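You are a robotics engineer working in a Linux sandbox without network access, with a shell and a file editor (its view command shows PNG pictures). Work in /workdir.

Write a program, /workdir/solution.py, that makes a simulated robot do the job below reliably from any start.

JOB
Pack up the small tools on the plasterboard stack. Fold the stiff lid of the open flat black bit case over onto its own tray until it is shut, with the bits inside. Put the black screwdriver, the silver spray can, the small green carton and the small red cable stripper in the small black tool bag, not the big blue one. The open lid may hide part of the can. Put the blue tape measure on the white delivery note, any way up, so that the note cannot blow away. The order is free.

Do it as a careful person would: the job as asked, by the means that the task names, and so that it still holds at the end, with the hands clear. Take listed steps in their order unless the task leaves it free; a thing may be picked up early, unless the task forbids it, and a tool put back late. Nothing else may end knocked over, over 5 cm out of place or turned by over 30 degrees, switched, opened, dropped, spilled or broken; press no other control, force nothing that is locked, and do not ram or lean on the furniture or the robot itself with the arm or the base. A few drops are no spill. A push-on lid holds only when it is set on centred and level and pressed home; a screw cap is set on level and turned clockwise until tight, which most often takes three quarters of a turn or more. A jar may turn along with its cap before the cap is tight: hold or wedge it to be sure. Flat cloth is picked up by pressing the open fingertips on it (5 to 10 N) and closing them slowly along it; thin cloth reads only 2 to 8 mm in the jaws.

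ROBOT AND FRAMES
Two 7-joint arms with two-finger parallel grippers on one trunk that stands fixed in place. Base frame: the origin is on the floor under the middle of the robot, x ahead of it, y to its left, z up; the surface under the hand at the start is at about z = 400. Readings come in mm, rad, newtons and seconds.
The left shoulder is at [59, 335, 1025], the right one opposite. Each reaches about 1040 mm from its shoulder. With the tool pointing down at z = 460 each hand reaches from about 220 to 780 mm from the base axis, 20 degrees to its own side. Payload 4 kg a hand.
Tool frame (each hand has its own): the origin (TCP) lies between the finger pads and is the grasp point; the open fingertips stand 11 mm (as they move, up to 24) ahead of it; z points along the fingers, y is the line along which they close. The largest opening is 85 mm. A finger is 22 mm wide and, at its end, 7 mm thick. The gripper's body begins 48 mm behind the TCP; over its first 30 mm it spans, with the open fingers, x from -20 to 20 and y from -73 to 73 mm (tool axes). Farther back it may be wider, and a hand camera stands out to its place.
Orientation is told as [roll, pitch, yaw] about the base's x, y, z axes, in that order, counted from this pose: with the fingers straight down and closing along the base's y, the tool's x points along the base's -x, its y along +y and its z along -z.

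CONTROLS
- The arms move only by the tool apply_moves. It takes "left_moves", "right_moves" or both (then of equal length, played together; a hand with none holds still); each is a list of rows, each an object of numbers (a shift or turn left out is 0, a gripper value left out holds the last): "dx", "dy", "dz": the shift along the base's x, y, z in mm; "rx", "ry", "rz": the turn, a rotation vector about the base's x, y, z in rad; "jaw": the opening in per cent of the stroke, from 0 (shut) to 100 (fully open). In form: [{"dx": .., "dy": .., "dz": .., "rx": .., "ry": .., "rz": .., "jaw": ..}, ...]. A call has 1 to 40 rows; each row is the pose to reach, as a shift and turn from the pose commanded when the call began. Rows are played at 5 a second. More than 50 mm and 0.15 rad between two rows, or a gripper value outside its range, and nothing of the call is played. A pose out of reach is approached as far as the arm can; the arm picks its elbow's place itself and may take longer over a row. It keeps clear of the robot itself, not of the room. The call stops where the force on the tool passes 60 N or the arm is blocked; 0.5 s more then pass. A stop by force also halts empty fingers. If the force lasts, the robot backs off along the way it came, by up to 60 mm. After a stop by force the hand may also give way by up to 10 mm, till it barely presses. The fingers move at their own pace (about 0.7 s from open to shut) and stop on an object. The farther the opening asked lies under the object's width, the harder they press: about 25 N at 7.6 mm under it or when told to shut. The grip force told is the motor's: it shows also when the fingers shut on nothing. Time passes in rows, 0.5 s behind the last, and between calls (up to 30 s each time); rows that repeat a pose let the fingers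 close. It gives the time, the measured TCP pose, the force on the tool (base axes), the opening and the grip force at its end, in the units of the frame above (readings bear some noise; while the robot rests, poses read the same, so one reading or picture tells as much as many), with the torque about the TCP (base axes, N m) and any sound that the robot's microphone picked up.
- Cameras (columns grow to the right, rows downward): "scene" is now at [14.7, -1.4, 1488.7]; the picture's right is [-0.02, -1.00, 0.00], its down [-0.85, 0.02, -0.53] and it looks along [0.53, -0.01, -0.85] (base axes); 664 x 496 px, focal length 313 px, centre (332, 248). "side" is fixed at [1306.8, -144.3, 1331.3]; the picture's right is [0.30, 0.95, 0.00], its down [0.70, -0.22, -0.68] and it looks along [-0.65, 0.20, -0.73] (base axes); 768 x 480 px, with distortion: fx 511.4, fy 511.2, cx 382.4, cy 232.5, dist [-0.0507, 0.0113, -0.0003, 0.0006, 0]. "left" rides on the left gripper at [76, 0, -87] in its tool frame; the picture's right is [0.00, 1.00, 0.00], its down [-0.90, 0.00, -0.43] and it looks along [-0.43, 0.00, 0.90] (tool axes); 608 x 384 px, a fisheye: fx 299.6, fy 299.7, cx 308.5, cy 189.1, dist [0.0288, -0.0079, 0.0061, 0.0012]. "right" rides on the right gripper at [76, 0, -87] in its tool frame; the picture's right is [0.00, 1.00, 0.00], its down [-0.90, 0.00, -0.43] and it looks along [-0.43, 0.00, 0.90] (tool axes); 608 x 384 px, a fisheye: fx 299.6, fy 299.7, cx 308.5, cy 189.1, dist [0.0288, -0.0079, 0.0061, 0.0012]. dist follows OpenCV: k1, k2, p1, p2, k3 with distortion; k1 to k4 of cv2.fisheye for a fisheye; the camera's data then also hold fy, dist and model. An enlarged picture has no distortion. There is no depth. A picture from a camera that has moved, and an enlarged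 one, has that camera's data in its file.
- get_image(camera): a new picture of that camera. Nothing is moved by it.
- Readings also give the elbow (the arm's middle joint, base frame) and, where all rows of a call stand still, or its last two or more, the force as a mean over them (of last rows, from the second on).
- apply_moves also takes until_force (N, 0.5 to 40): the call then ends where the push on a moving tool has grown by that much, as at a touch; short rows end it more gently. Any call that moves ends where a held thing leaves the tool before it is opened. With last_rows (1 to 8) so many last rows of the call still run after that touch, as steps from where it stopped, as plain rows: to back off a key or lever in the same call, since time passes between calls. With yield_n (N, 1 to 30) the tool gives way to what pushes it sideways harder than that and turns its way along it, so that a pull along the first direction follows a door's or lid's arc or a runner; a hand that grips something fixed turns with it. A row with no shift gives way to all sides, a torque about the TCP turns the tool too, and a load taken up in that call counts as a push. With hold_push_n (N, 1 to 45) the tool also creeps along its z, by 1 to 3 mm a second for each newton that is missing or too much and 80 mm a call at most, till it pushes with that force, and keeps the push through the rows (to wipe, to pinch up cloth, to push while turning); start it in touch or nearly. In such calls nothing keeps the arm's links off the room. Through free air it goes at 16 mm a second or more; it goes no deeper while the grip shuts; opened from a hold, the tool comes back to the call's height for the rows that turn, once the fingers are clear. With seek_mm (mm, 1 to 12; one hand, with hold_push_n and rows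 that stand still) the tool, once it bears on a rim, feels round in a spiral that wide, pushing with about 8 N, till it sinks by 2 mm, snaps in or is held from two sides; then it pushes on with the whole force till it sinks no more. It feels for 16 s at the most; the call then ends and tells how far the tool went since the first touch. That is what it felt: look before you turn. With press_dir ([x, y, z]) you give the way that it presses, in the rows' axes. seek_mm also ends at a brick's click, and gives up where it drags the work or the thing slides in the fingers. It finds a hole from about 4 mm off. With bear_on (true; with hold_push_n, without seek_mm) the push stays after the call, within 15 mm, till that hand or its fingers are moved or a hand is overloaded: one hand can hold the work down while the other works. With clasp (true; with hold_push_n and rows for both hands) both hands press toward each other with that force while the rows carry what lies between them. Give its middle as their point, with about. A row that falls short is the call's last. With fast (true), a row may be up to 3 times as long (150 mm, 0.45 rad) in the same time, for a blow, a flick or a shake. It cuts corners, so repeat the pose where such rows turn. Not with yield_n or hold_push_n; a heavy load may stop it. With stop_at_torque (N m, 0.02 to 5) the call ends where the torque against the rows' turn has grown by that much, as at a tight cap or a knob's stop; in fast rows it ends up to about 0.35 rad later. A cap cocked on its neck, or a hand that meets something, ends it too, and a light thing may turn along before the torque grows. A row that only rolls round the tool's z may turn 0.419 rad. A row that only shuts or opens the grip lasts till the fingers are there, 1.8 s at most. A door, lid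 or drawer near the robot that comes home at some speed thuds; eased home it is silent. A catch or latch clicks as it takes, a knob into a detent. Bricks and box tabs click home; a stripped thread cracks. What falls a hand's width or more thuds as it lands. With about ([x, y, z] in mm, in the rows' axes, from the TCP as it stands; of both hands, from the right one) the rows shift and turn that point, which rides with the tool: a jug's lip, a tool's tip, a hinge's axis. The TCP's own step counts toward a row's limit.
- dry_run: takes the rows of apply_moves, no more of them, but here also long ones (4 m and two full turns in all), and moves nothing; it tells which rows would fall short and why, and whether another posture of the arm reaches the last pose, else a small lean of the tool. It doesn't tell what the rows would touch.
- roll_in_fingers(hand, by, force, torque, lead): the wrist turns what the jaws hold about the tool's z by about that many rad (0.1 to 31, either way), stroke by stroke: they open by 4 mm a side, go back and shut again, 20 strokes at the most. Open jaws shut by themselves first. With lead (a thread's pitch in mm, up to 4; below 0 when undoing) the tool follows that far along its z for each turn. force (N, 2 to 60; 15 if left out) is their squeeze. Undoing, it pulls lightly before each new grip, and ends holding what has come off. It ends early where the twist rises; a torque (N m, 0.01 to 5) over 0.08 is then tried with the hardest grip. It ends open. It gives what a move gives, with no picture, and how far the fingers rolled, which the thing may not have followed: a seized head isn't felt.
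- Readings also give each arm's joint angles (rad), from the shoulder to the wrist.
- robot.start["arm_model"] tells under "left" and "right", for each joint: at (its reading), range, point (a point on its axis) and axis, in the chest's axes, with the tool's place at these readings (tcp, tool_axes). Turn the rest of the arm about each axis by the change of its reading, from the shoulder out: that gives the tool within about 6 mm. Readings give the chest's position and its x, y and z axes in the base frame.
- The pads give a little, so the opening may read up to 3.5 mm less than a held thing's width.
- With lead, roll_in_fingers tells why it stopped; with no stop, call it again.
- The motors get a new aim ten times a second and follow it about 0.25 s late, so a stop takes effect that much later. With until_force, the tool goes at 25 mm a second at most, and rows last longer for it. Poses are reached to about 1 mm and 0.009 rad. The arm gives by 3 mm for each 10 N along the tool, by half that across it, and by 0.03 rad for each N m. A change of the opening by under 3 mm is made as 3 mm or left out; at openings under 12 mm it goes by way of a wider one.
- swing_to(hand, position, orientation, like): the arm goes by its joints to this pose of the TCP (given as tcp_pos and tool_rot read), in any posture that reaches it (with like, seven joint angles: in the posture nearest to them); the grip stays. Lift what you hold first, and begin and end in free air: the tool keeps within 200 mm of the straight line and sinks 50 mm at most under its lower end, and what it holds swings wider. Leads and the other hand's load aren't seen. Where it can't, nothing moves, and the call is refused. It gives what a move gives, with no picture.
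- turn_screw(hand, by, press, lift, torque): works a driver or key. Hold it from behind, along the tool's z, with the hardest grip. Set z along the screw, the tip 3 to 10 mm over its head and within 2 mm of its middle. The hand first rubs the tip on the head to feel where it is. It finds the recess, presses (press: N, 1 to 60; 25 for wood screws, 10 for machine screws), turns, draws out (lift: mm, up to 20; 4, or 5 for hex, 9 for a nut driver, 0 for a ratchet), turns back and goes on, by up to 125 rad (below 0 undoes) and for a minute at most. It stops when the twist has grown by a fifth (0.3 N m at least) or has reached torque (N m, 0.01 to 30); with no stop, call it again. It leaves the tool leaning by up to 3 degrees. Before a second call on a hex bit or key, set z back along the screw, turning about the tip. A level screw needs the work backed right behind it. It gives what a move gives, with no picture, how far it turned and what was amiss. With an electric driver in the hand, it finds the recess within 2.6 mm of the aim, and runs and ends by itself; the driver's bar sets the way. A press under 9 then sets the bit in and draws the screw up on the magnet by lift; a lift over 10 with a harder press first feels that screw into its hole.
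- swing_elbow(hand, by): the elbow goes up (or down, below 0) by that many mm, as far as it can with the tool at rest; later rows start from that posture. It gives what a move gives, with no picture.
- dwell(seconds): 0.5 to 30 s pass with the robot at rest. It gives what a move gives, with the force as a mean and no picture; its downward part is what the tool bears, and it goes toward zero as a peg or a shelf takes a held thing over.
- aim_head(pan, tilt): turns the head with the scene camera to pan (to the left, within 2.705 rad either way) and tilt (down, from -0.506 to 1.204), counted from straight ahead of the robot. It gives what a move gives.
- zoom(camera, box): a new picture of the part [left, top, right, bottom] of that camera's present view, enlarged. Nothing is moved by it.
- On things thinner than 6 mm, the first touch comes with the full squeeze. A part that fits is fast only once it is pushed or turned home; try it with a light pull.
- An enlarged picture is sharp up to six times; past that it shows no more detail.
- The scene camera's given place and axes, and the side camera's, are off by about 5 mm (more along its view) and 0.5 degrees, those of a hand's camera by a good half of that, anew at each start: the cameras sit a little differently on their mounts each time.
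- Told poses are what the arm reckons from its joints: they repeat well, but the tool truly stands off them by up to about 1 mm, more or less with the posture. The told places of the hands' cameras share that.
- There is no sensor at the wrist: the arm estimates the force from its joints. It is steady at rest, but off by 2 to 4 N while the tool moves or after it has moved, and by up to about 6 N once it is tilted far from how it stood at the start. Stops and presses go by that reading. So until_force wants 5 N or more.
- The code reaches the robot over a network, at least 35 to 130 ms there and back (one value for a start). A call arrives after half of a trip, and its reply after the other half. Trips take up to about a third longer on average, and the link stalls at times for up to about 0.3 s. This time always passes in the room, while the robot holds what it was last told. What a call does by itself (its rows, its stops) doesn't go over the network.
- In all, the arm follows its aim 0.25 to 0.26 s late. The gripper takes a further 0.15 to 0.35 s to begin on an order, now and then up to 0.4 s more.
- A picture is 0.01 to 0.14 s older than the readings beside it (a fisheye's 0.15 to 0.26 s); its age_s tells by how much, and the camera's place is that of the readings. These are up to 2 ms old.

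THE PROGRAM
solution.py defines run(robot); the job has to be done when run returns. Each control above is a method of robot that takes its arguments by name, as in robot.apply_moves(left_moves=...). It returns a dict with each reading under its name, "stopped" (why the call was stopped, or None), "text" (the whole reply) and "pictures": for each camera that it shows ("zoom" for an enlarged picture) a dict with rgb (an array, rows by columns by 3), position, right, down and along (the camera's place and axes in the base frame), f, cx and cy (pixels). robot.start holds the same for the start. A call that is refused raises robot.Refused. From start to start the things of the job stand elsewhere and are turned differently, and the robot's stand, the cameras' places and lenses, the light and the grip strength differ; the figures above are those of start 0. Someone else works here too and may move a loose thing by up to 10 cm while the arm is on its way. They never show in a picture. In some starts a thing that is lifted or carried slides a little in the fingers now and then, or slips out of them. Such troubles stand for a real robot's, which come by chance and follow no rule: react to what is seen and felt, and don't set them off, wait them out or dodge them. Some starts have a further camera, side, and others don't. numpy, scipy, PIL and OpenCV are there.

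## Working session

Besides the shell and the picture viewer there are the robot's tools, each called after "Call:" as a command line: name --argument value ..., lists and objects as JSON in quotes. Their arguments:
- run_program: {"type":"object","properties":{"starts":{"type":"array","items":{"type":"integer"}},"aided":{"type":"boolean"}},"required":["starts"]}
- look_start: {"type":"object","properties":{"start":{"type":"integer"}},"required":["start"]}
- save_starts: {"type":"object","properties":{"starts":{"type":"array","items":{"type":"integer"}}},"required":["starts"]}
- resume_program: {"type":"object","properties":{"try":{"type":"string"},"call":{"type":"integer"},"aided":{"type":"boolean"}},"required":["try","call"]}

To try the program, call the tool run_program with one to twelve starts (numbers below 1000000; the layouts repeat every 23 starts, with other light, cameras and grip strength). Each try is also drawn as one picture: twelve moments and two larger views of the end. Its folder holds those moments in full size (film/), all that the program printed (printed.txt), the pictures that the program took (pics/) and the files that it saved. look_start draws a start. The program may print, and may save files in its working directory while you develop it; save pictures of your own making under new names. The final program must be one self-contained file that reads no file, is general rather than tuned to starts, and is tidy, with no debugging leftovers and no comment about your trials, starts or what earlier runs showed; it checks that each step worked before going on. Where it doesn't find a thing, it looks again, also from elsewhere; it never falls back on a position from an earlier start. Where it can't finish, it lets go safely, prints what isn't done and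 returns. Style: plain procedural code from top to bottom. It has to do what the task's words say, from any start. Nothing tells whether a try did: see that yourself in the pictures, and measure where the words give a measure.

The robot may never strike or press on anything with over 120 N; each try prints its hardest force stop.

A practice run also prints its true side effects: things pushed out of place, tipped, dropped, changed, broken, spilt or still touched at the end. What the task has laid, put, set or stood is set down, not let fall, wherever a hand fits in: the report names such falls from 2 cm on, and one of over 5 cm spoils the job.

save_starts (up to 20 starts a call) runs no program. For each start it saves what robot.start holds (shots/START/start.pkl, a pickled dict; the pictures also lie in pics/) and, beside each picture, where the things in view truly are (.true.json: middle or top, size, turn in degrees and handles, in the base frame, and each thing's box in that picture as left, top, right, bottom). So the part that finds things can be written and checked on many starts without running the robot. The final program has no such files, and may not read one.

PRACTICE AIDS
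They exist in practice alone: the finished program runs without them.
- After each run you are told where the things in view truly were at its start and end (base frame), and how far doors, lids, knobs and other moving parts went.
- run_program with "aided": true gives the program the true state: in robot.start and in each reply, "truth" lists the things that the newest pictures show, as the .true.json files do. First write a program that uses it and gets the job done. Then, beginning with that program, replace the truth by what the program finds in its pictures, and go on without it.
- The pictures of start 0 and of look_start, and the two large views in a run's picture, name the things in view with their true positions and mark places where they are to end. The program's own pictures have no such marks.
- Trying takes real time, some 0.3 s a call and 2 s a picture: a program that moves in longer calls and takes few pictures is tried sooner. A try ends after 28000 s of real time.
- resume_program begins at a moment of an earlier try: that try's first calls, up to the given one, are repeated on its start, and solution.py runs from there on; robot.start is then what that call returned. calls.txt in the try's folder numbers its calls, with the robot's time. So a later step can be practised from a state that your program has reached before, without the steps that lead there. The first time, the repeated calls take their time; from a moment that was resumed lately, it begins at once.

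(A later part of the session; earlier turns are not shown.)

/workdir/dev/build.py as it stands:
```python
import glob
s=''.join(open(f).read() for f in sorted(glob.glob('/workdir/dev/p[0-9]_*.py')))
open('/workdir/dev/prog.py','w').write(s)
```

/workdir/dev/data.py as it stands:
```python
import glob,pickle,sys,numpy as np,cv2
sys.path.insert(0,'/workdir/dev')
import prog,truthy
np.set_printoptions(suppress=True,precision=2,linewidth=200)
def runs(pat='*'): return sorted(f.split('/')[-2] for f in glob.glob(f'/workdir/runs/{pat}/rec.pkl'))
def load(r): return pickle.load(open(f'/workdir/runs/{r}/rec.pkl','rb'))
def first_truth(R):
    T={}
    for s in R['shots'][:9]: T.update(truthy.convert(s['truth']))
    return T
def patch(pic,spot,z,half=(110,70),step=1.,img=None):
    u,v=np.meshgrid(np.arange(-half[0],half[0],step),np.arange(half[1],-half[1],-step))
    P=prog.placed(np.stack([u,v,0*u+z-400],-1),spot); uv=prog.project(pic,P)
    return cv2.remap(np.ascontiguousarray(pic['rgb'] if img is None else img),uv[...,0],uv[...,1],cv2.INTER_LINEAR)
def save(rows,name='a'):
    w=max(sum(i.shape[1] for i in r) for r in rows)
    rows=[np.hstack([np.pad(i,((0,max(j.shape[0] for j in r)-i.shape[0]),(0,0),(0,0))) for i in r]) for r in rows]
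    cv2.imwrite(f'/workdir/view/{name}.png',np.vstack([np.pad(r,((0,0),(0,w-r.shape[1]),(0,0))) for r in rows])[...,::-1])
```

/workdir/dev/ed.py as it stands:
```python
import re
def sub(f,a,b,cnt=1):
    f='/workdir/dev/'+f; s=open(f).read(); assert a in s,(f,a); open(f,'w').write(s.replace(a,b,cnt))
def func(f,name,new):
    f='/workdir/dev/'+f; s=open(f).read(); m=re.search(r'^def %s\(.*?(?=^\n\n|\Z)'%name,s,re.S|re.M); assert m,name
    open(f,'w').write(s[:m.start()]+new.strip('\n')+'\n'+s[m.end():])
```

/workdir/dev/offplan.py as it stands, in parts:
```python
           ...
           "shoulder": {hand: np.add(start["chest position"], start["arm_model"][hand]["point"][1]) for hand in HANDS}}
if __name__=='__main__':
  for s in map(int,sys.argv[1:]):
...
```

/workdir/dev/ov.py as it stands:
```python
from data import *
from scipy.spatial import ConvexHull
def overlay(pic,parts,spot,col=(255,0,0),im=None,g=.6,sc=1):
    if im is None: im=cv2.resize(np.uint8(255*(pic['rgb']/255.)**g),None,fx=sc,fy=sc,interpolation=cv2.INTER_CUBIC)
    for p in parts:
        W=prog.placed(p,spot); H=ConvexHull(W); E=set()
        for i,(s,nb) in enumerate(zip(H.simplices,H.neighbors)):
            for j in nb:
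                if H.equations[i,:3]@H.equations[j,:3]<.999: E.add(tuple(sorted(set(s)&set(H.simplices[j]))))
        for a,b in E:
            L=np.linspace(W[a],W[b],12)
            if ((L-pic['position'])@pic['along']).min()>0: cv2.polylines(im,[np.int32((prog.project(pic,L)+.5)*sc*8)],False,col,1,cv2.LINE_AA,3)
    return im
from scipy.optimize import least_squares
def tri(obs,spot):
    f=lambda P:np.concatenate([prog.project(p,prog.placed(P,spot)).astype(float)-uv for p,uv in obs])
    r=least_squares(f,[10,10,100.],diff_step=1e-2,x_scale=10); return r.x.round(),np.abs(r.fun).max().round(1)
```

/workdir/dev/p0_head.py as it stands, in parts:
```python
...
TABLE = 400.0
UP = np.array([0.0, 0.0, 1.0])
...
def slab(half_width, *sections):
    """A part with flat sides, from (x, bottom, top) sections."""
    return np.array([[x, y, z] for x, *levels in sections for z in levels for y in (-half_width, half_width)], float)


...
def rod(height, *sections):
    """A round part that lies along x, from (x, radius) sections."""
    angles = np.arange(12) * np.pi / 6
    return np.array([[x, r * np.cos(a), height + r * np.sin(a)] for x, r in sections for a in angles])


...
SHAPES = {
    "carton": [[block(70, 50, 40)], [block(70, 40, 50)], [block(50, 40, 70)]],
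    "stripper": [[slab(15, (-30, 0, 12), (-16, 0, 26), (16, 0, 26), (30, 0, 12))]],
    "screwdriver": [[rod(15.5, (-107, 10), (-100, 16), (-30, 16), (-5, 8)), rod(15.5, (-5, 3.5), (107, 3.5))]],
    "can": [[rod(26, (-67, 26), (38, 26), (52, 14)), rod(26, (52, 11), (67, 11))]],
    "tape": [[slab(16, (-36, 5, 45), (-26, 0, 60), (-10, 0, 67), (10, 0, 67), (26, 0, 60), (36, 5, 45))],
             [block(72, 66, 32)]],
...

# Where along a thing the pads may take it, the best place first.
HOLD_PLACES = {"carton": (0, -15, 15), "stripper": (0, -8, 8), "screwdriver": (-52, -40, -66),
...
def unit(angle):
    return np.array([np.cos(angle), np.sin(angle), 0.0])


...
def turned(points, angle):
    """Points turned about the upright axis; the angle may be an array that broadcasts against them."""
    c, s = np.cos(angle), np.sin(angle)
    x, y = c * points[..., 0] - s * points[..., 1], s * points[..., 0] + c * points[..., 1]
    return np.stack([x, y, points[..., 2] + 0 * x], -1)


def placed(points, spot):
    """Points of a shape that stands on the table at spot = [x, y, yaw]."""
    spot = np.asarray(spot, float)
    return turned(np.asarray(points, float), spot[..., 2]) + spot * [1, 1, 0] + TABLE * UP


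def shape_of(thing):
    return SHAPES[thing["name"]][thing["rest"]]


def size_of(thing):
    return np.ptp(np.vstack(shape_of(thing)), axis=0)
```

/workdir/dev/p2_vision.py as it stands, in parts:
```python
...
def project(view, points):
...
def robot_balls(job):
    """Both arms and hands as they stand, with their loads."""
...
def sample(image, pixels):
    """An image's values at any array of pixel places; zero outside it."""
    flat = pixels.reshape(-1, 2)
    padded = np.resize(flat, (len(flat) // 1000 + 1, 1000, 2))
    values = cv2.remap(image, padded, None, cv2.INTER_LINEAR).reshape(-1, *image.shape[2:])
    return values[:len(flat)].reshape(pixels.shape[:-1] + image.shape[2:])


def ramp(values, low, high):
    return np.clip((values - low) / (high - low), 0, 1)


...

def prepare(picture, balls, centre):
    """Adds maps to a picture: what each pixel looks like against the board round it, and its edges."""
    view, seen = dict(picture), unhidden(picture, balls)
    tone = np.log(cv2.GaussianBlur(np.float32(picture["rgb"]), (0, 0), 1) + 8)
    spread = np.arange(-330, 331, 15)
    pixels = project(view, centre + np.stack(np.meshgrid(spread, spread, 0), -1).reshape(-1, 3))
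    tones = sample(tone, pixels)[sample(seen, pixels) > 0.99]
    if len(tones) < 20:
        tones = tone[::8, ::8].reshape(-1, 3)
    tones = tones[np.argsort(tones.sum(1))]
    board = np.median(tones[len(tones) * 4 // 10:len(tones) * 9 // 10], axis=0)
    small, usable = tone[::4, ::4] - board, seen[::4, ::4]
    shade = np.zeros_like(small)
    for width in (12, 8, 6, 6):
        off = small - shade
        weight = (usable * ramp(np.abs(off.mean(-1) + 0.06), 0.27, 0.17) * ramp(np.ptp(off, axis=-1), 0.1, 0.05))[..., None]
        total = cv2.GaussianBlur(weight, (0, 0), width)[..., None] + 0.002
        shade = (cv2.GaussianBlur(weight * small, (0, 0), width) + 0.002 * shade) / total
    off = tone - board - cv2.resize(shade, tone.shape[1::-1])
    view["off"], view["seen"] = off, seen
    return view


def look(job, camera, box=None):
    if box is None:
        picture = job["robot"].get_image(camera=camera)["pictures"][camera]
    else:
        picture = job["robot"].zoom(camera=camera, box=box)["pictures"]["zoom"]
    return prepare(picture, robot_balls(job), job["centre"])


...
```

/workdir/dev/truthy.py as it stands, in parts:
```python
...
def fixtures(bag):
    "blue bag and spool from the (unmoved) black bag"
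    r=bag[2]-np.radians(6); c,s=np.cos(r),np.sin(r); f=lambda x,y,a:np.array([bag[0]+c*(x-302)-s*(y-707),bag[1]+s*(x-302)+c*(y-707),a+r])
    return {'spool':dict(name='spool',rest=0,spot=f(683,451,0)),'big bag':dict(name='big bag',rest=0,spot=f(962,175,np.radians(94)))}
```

View /workdir/view/a.png

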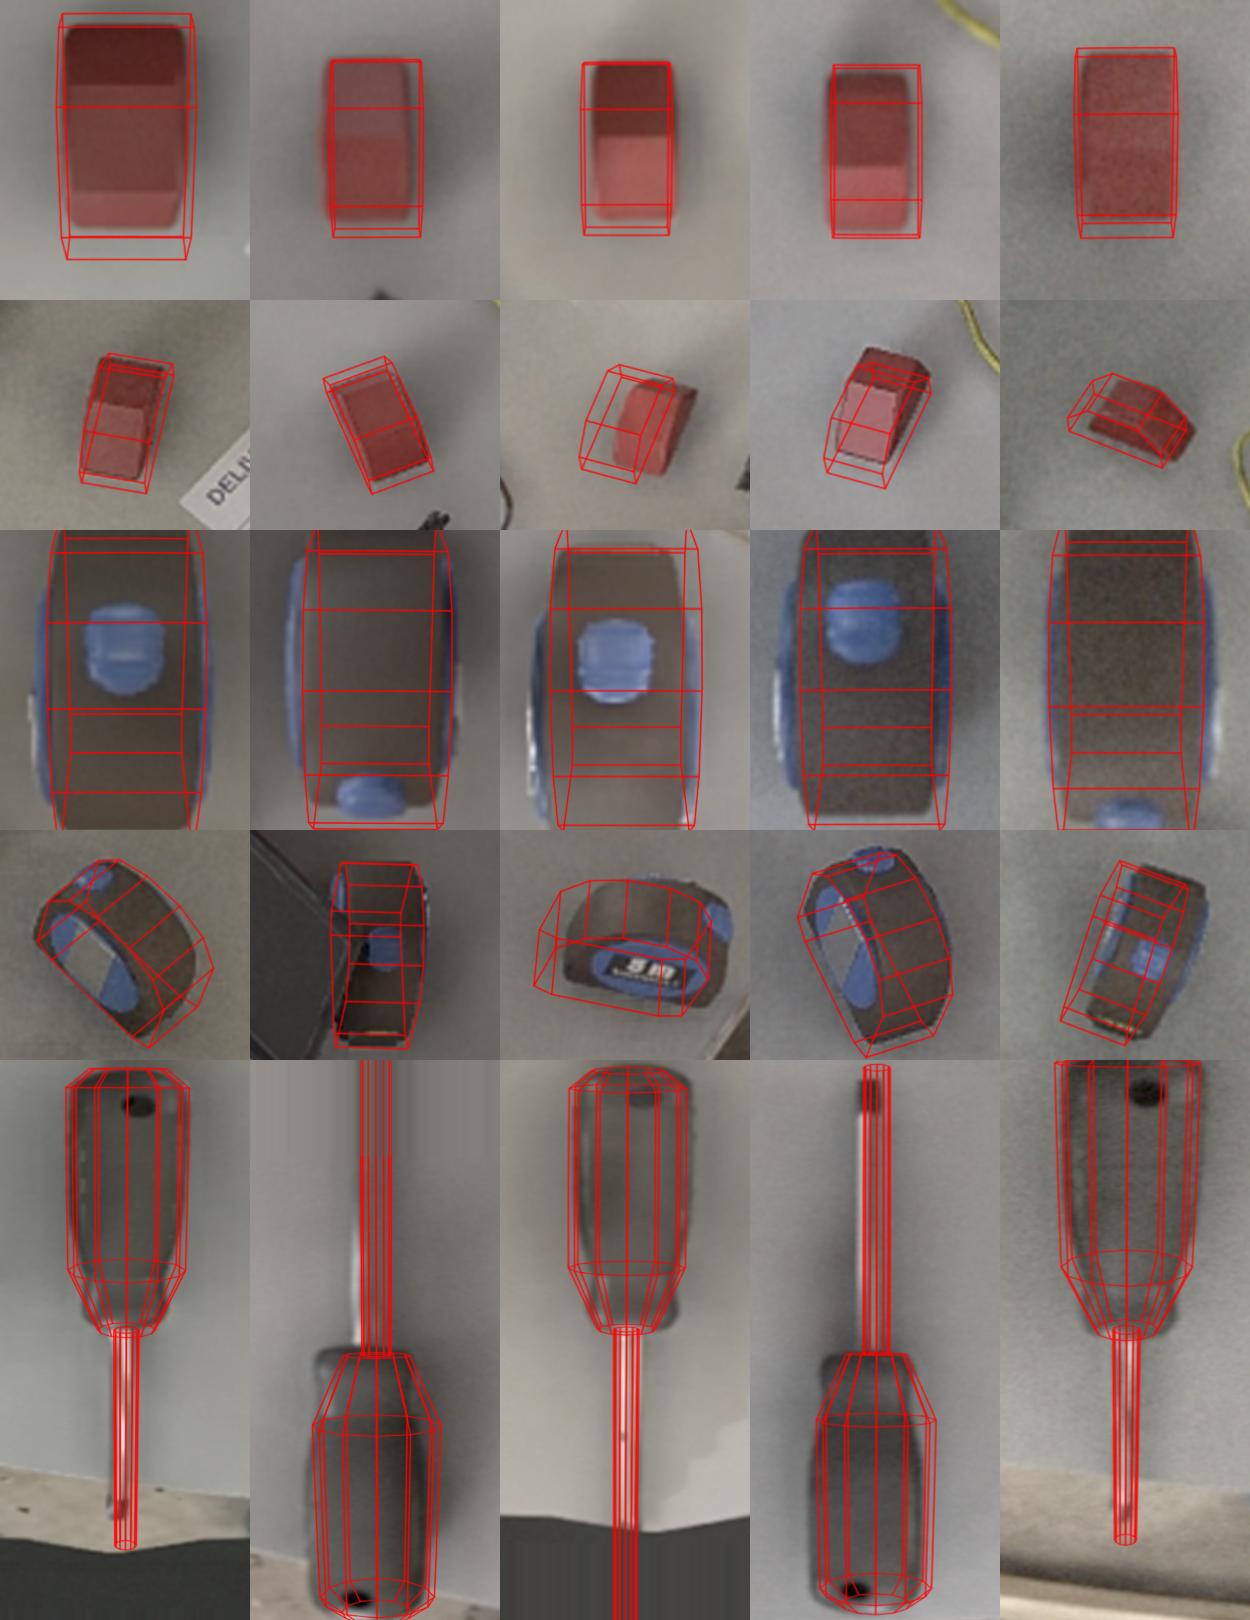

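```bash
cd /workdir
cd dev; python3 - <<'E'
from ed import *
sub('p0_head.py','slab(15, (-30, 0, 12), (-16, 0, 26), (16, 0, 26), (30, 0, 12))','slab(14.5, (-29, 0, 10), (-7, 0, 26), (7, 0, 26), (29, 0, 10))')
sub('p0_head.py','rod(15.5, (-107, 10), (-100, 16), (-30, 16), (-5, 8)), rod(15.5, (-5, 3.5), (107, 3.5))','rod(15.5, (-107, 9), (-100, 15.5), (-45, 15.5), (-6, 11)), rod(15.5, (-6, 3.5), (105, 3.5))')
sub('p0_head.py','rod(26, (-67, 26), (38, 26), (52, 14)), rod(26, (52, 11), (67, 11))','rod(26, (-67, 26), (41, 26), (50, 21), (55, 11)), rod(26, (55, 11), (68, 11))')
sub('p0_head.py','slab(16, (-36, 5, 45), (-26, 0, 60), (-10, 0, 67), (10, 0, 67), (26, 0, 60), (36, 5, 45))','slab(15.5, (-34, 5, 42), (-24, 0, 58), (-9, 0, 66), (9, 0, 66), (24, 0, 58), (34, 5, 42))')
s=open('p2_vision.py').read()
s=s[:s.index('def look(')]
s=s.replace('''    view["off"], view["seen"] = off, seen
    return view
''','''    return dict(view, seen=seen, off=off, **cue_maps(off))
''').replace('def prepare(','''def cue_maps(off):
    """From a picture's log colours against the board: its edges, and how much each pixel looks like each thing."""
    red, green, blue = np.moveaxis(off, -1, 0)
    light = off.mean(-1)
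    dx, dy = (cv2.Sobel(off, -1, *order) / 8 for order in ((1, 0), (0, 1)))
    xx, yy, xy = (cv2.GaussianBlur(product.mean(-1), (0, 0), 0.7) for product in (dx * dx, dy * dy, dx * dy))
    slope = np.sqrt(xx + yy)
    scale = cv2.dilate(xx + yy, np.ones((5, 5))) + 0.012 ** 2
    grey, dark, bluish = ramp(np.ptp(off, axis=-1), 0.16, 0.08), ramp(-light, 0.22, 0.5), ramp(blue - red, 0.1, 0.25)
    plain = grey * ramp(np.abs(light + 0.08), 0.36, 0.22) * ramp(slope, 0.035, 0.015)
    black = dark * (1 - bluish)
    cues = {"carton": ramp(green - np.maximum(red, blue), 0.05, 0.2),
            "stripper": ramp(red - np.maximum(green, blue), 0.15, 0.35),
            "tape": np.maximum(dark, bluish), "screwdriver": black, "case": black, "bag": black,
            "big bag": np.maximum(dark, bluish) * ramp(blue - red, -0.02, 0.08),
            "spool": ramp(light + red - blue, 0.25, 0.45) * ramp(red - blue, 0.04, 0.12),
            "note": ramp(light + 2 * (blue - green), 0.1, 0.25) * ramp(light, 0.7, 0.5) * grey,
            "can": grey * np.maximum(ramp(light, 0.15, 0.5), 0.5 * (1 - dark) * (1 - plain))}
    return {"cues": cues, "plain": plain, "edges": np.dstack([(xx - yy) / scale, 2 * xy / scale])}


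def prepare(''')
s+='''def look(job, hand):
    picture = job["robot"].get_image(camera=hand)["pictures"][hand]
    return prepare(picture, robot_balls(job), job["centre"])


def outline(view, corners, count):
    """Points, evenly spread, round the outline of a convex part as a camera sees it."""
    corners = np.minimum(corners, [np.inf, np.inf, view["position"][2] - 25])
    offset = corners - view["position"]
    loop = cv2.convexHull(np.float32(offset[:, :2] / offset[:, 2:] * 1000), returnPoints=False)[:, 0]
    loop = corners[np.r_[loop, loop[0]]]
    along = np.r_[0, np.cumsum(np.linalg.norm(np.diff(loop, axis=0), axis=1))]
    return np.stack([np.interp(np.arange(count) * along[-1] / count, along, axis) for axis in loop.T], -1)


def silhouette(view, things):
    mask = np.zeros(view["seen"].shape, np.uint8)
    for thing in things:
        for part in shape_of(thing):
            pixels = project(view, outline(view, placed(part, thing["spot"]), 60))
            cv2.fillPoly(mask, [np.rint(np.clip(pixels, -3000, 3000)).astype(np.int32)], 1)
    return mask


def outline_marks(view, thing):
    """Points on a thing's whole outline, in its own frame, and the outward direction at each in the picture."""
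    loops = [outline(view, placed(part, thing["spot"]), int(np.ptp(part, axis=0).sum() ** 0.5 * 3)) for part in shape_of(thing)]
    pixels = [project(view, loop) for loop in loops]
    points, normals = [], []
    for loop, own in zip(loops, pixels):
        normal = (np.roll(own, 1, 0) - np.roll(own, -1, 0))[:, ::-1] * np.float32([1, -1])
        normal /= np.linalg.norm(normal, axis=1, keepdims=True) + 1e-6
        free = [all(cv2.pointPolygonTest(other, tuple(map(float, pixel)), False) < 0 for other in pixels if other is not own)
                for pixel in own + 2 * normal]
        points.append(loop[free])
        normals.append(normal[free])
    return turned(np.vstack(points) - placed([0, 0, 0], thing["spot"]), -thing["spot"][2]), np.vstack(normals)


def match(views, thing, spots, step):
    """How well the pictures show a thing's outline at each of some spots near its own, from 0 to 1."""
    total, weight = 0, 0.35
    for view in views:
        middle = placed([0, 0, 0], thing["spot"])
        if not (np.abs(project(view, middle) - [view["cx"], view["cy"]]) < [400, 290]).all():
            continue
        per_mm = view["f"] / np.linalg.norm(middle - view["position"])
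        blur = max(1, round(step * per_mm / 2))
        if blur not in view["blurred"]:
            view["blurred"][blur] = [cv2.GaussianBlur(layers, (0, 0), max(blur - 0.7, 0.3)) for layers in view["layers"]]
        areas, edges = view["blurred"][blur]
        points, normals = outline_marks(view, thing)
        pixels = project(view, placed(points, spots[:, None]))
        inside, outside = (sample(areas, pixels + side * (blur + 2.5) * normals) for side in (-1, 1))
        across = np.c_[normals[:, 0] ** 2 - normals[:, 1] ** 2, 2 * normals.prod(1)]
        edge = (sample(edges, pixels) * across).sum(-1) * blur ** 0.5
        seen = np.minimum(inside[..., 2], outside[..., 2])
        total += (seen * (inside[..., 0] - outside[..., 0] + edge * (0.3 + 0.7 * outside[..., 1]))).mean(1) / 2
        weight += seen.mean(1)
    return total / weight * (1 + 0.35 / len(views)) + np.zeros(len(spots))


def settle(views, thing, step, along, across, turns):
    """Moves a thing to the best spot of a grid round it; the grid's extent is given in steps."""
    x, y, turn = (axis.ravel() for axis in np.mgrid[-along:along + 1, -across:across + 1, -turns:turns + 1])
    spots = thing["spot"] + step * (turned(np.c_[x, y, 0 * x], thing["spot"][2]) + np.outer(turn, UP) * 2 / size_of(thing)[0])
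    scores = match(views, thing, spots, step)
    return dict(thing, spot=spots[scores.argmax()], score=scores.max())


def seeds(views, name, middle, reach, count):
    """Places on the table where the pictures show the most of a thing's colour, with little of it round about."""
    size = np.ptp(SHAPES[name][0][0], axis=0)
    spread = np.arange(-reach, reach + 1, 5)
    cells = np.stack(np.meshgrid(spread, spread, 0), -1)[:, :, 0] + [*middle[:2], TABLE + SHAPES[name][0][0][:, 2].mean()]
    layers = np.array([sample(view["layers"][0], project(view, cells)) for view in views])
    cue = (layers[..., 0] * layers[..., 2]).sum(0) / (layers[..., 2].sum(0) + 0.5)
    width = np.sqrt(size[0] * size[1]) / 15
    strength = cv2.GaussianBlur(cue, (0, 0), width) - cv2.GaussianBlur(cue, (0, 0), 2 * width)
    strength[(cells[..., 0] < 150) | (np.linalg.norm(cells - middle, axis=-1) > reach)] = 0
    found = []
    while len(found) < count and strength.max() > 0.015 + 0.2 * (found[0][0] if found else 0):
        found.append((strength.max(), cells.reshape(-1, 3)[strength.argmax()]))
        strength[np.linalg.norm(cells - found[-1][1], axis=-1) < 10 * width] = 0
    return [cell for _, cell in found]


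def find(job, name, views, near=None):
    """Fits a thing's shapes to pictures, anywhere on the table or near where it was. Gives the thing, or None."""
    others = [thing for other, thing in job["things"].items() if other not in (name, "note")]
    views = [dict(view, blurred={}, layers=[np.dstack([view["cues"][name], view["plain"], view["seen"] * (1 - silhouette(view, others))]),
                                            view["edges"]]) for view in views]
    middle, reach, count = (placed([0, 0, 0], near["spot"]), 190, 3) if near else (job["centre"], 750, 5)
    step, along, across, turns = SEARCH[name]
    tries = [settle(views, dict(near, rest=rest), step, 3, 3, 2) for rest in range(len(SHAPES[name])) if near]
    for cell, rest in itertools.product(seeds(views, name, middle, reach, count), range(len(SHAPES[name]))):
        for yaw in turns:
            spot = cell * [1, 1, 0] - turned(SHAPES[name][rest][0].mean(0) * [1, 1, 0], yaw) + yaw * UP
            tries.append(settle(views, {"name": name, "rest": rest, "spot": spot}, step, along, across, 0))
    for keep, fineness in ((10, 1), (6, 0.5), (4, 0.25), (2, 0.12)):
        tries = [settle(views, thing, max(step * fineness, 1), 2, 2, 2) for thing in sorted(tries, key=lambda thing: -thing["score"])[:keep]]
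    best = max(tries, key=lambda thing: thing["score"], default=None)
    return best if best and best["score"] > LEAST_MATCH[name] else None


def bare(job, points):
    return np.ones(points.shape[:-1], bool)


'''
open('p2_vision.py','w').write(s)
sub('p0_head.py','# Where along a thing','''# How each thing is searched for round a patch of its colour: the step, the steps along and across it, and the yaws.
HALF_TURN, FULL_TURN = np.arange(12) * np.pi / 12, np.arange(24) * np.pi / 12
SEARCH = {"bag": (12, 4, 4, HALF_TURN), "big bag": (20, 5, 5, HALF_TURN), "spool": (8, 3, 3, [0]),
          "case": (10, 4, 4, FULL_TURN[::2]), "note": (10, 3, 3, HALF_TURN), "carton": (6, 2, 2, HALF_TURN),
          "stripper": (5, 2, 2, HALF_TURN), "tape": (6, 2, 2, HALF_TURN), "screwdriver": (6, 4, 2, FULL_TURN),
          "can": (6, 10, 3, FULL_TURN)}
LEAST_MATCH = dict.fromkeys(SEARCH, 0.0)

# Where along a thing''')
E
python3 build.py; cat > ev.py <<'E'
"ev.py survey|near names [run pattern]"
from data import *
import time,multiprocessing as mp,os
cv2.setNumThreads(1)
SYM=dict(carton=np.pi,stripper=np.pi,tape=np.pi,note=np.pi,bag=np.pi,spool=1e-9); SYM['big bag']=np.pi
def err(t,T):
    if t is None or T is None: return None
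    d=prog.turned(np.r_[t['spot'][:2]-T['spot'][:2],0],-T['spot'][2]); p=SYM.get(t['name'],2*np.pi)
    return np.r_[d[:2],np.degrees((t['spot'][2]-T['spot'][2]+p/2)%p-p/2),t['rest']-T['rest']]
def one(a):
    r,mode,names=a; R=load(r); V={}; out=[]
    def view(i):
        if i not in V: s=R['shots'][i]; V[i]=prog.prepare(s['picture'],s['balls'],s['centre'])
        return V[i]
    hand=lambda ids:[i for i in ids if R['shots'][i]['picture'].get('model')=='fisheye']
    job=dict(centre=R['shots'][0]['centre'],things={})
    T=first_truth(R); T.update(truthy.fixtures(T['bag']['spot']))
    if mode=='survey':
        for n in prog.SEARCH:
            if n in names or names==['all']:
                t0=time.process_time(); t=prog.find(job,n,[view(i) for i in hand(R['finds'][0]['views'])]); out.append((r,0,n,t,err(t,T.get(n)),time.process_time()-t0))
            if n in T: job['things'][n]=T[n]
    else:
        cnt={}
        for f in R['finds'][10:]:
            n=f['name']
            if (n in names or names==['all']) and f['truth'] and (f['near'] is None)==(mode=='again'):
                cnt[n]=cnt.get(n,0)+1
                if cnt[n]>5: continue
                job['things']={k:(T[k] if k in('big bag',) else v) for k,v in f['things'].items()}; near=f['near']
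                if mode=='moved':
                    g=np.random.default_rng(f['views'][0]); near=dict(near,spot=near['spot']+np.r_[g.uniform(40,100)*prog.unit(g.uniform(0,7))[:2],g.normal(0,.15)])
                if mode=='absent':
                    job['things'][n+'2']=f['truth']
                t0=time.process_time(); t=prog.find(job,n,[view(i) for i in hand(f['views'])],near); out.append((r,f['views'][0],n,t,err(t,f['truth']),time.process_time()-t0))
            if len(V)>12: V.clear()
    return out
if __name__=='__main__':
    mode=sys.argv[1]; names=sys.argv[2].split(','); rs=runs(*sys.argv[3:])
    with mp.Pool(2) as p: O=sum(p.map(one,[(r,mode,names) for r in rs],1),[])
    pickle.dump(O,open('/tmp/ev.pkl','wb'))
    for n in prog.SEARCH:
        o=[x for x in O if x[2]==n]
        if not o: continue
        lim=[25,15,6] if n=='big bag' else [9,7,8]
        good=[x for x in o if x[4] is not None and (np.abs(x[4][:3])<lim).all() and x[4][3]==0]; bad=[x for x in o if not any(x is g for g in good)]
        if good:
            E=np.array([x[4] for x in good]); S=np.array([x[3]['score'] for x in good])
            print(f"{n:11} {len(good)}/{len(o)} mean",E[:,:3].mean(0).round(1),'sd',E[:,:3].std(0).round(1),'score',np.percentile(S,[0,10,50]),f'cpu {np.mean([x[5] for x in o]):.1f}')
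        if mode=='absent': print(n,'false scores',np.sort([x[3]['score'] for x in bad if x[3]])[::-1][:8],len(o)); continue
        for x in bad[:6]: print('    ',n,x[0],x[1],None if x[4] is None else x[4].round(),x[3] and round(float(x[3]['score']),2))
E
time python3 ev.py survey all '01[01]*'
```

```text
bag         7/14 mean [ 4.  -3.2 -1.9] sd [2.3 3.1 1.4] score [0.31 0.32 0.34] cpu 0.8
     bag 010_start10 0 [10. -5. -7.  0.] 0.34
     bag 010_start5 0 [  7. -17.  -3.   0.] 0.29
     bag 010_start6 0 [12. -8. -4.  0.] 0.34
     bag 011_start12 0 [-3. -7. -1.  0.] 0.34
     bag 011_start13 0 [13. -5. -2.  0.] 0.35
     bag 011_start16 0 [ -6. -11.  -1.   0.] 0.31
big bag     4/14 mean [-2.5  4.5 -4. ] sd [12.   4.5  1.4] score [0.24 0.24 0.24] cpu 0.5
     big bag 010_start3 0 [-27.   4.  -3.   0.] 0.22
     big bag 010_start7 0 [-1. -9. -8.  0.] 0.25
     big bag 010_start9 0 [-29.   8.  -3.   0.] 0.25
     big bag 011_start11 0 [ 7. -0. -8.  0.] 0.21
     big bag 011_start12 0 [-30.   7.  -4.   0.] 0.23
     big bag 011_start13 0 [-31.  -8.  -4.   0.] 0.23
spool       9/14 mean [ 4.   3.2 -0. ] sd [2.1 3.2 0. ] score [0.16 0.17 0.24] cpu 0.2
     spool 010_start10 0 [10.  8.  0.  0.] 0.17
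     spool 011_start11 0 [-0. 10.  0.  0.] 0.32
     spool 011_start13 0 [11.  3. -0.  0.] 0.19
     spool 011_start14 0 [5. 9. 0. 0.] 0.25
     spool 011_start16 0 [ -36. -851.   -0.    0.] 0.08
case        12/14 mean [ 2.1 -1.1  0.8] sd [1.9 2.6 1.1] score [0.35 0.46 0.48] cpu 2.7
     case 010_start6 0 [  -3.   -4. -179.    6.] 0.4
     case 011_start18 0 [322. 296.  13.   3.] 0.45
note        13/14 mean [ 2.3  0.7 -0. ] sd [2.8 2.5 0.6] score [0.51 0.59 0.71] cpu 0.3
     note 011_start16 0 [0. 7. 0. 0.] 0.59
carton      14/14 mean [-0.4  0.2  0.9] sd [2.8 3.4 1.4] score [0.43 0.47 0.56] cpu 0.4
stripper    14/14 mean [ 1.2  0.2 -0.6] sd [3.8 2.  1.5] score [0.38 0.44 0.57] cpu 0.3
tape        12/14 mean [-0.5  0.3 -0.1] sd [3.3 3.1 1.7] score [0.46 0.47 0.56] cpu 0.4
     tape 010_start5 0 [  79. -178.   71.    0.] 0.37
     tape 011_start14 0 [-57. 211.  67.   0.] 0.39
screwdriver 12/14 mean [0.7 0.9 0. ] sd [1.8 3.7 1.4] score [0.28 0.29 0.36] cpu 0.7
     screwdriver 010_start10 0 [-0. 10. -1.  0.] 0.31
     screwdriver 010_start5 0 [-428. -300.    5.    0.] 0.3
can         3/14 mean [-0.2 -0.1 -1.7] sd [3.1 1.  0.4] score [0.16 0.17 0.19] cpu 1.0
     can 010_start10 0 [ 199. -792.   49.    0.] 0.2
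     can 010_start3 0 [ -6. -39.  36.   0.] 0.19
     can 010_start5 0 [-10. -40.  27.   0.] 0.16
     can 010_start6 0 [  0. -16.  16.   0.] 0.14
     can 010_start9 0 [ -14.  -13. -169.    0.] 0.17
     can 011_start11 0 [ 551. -820.   40.    0.] 0.25
real	0m57.988s
user	1m40.149s
sys	0m2.005s
```

```bash
cd /workdir; ls; ls dev runs | head -100; wc -l dev/*.py
```

```text
dev
pics
runs
shots
solution.py
start0
view
dev:
__pycache__
base.py
build.py
data.py
ed.py
ev.py
motion.py
offplan.py
ov.py
p0_head.py
p1_motion.py
p2_vision.py
p3_plan.py
p4_task.py
prog.py
sheet.py
summ.sh
t1.py
truthy.py
v1.py
v2.py
v3.py
v4.py
v5.py
wrap.py

runs:
003_start0
004_start0
005_start0
006_start2
006_start3
006_start5
006_start6
007_start2
007_start5
007_start6
008_start2
009_start0
009_start1
009_start3
009_start4
009_start8
010_start10
010_start3
010_start5
010_start6
010_start7
010_start9
011_start11
011_start12
011_start13
011_start14
011_start15
011_start16
011_start17
011_start18
    78 dev/base.py
     3 dev/build.py
    18 dev/data.py
     6 dev/ed.py
    51 dev/ev.py
   135 dev/motion.py
    21 dev/offplan.py
    17 dev/ov.py
   119 dev/p0_head.py
   223 dev/p1_motion.py
   208 dev/p2_vision.py
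   254 dev/p3_plan.py
   282 dev/p4_task.py
  1086 dev/prog.py
    17 dev/sheet.py
    15 dev/t1.py
    23 dev/truthy.py
    19 dev/v1.py
    30 dev/v2.py
    13 dev/v3.py
    12 dev/v4.py
    11 dev/v5.py
    59 dev/wrap.py
  2700 total
```

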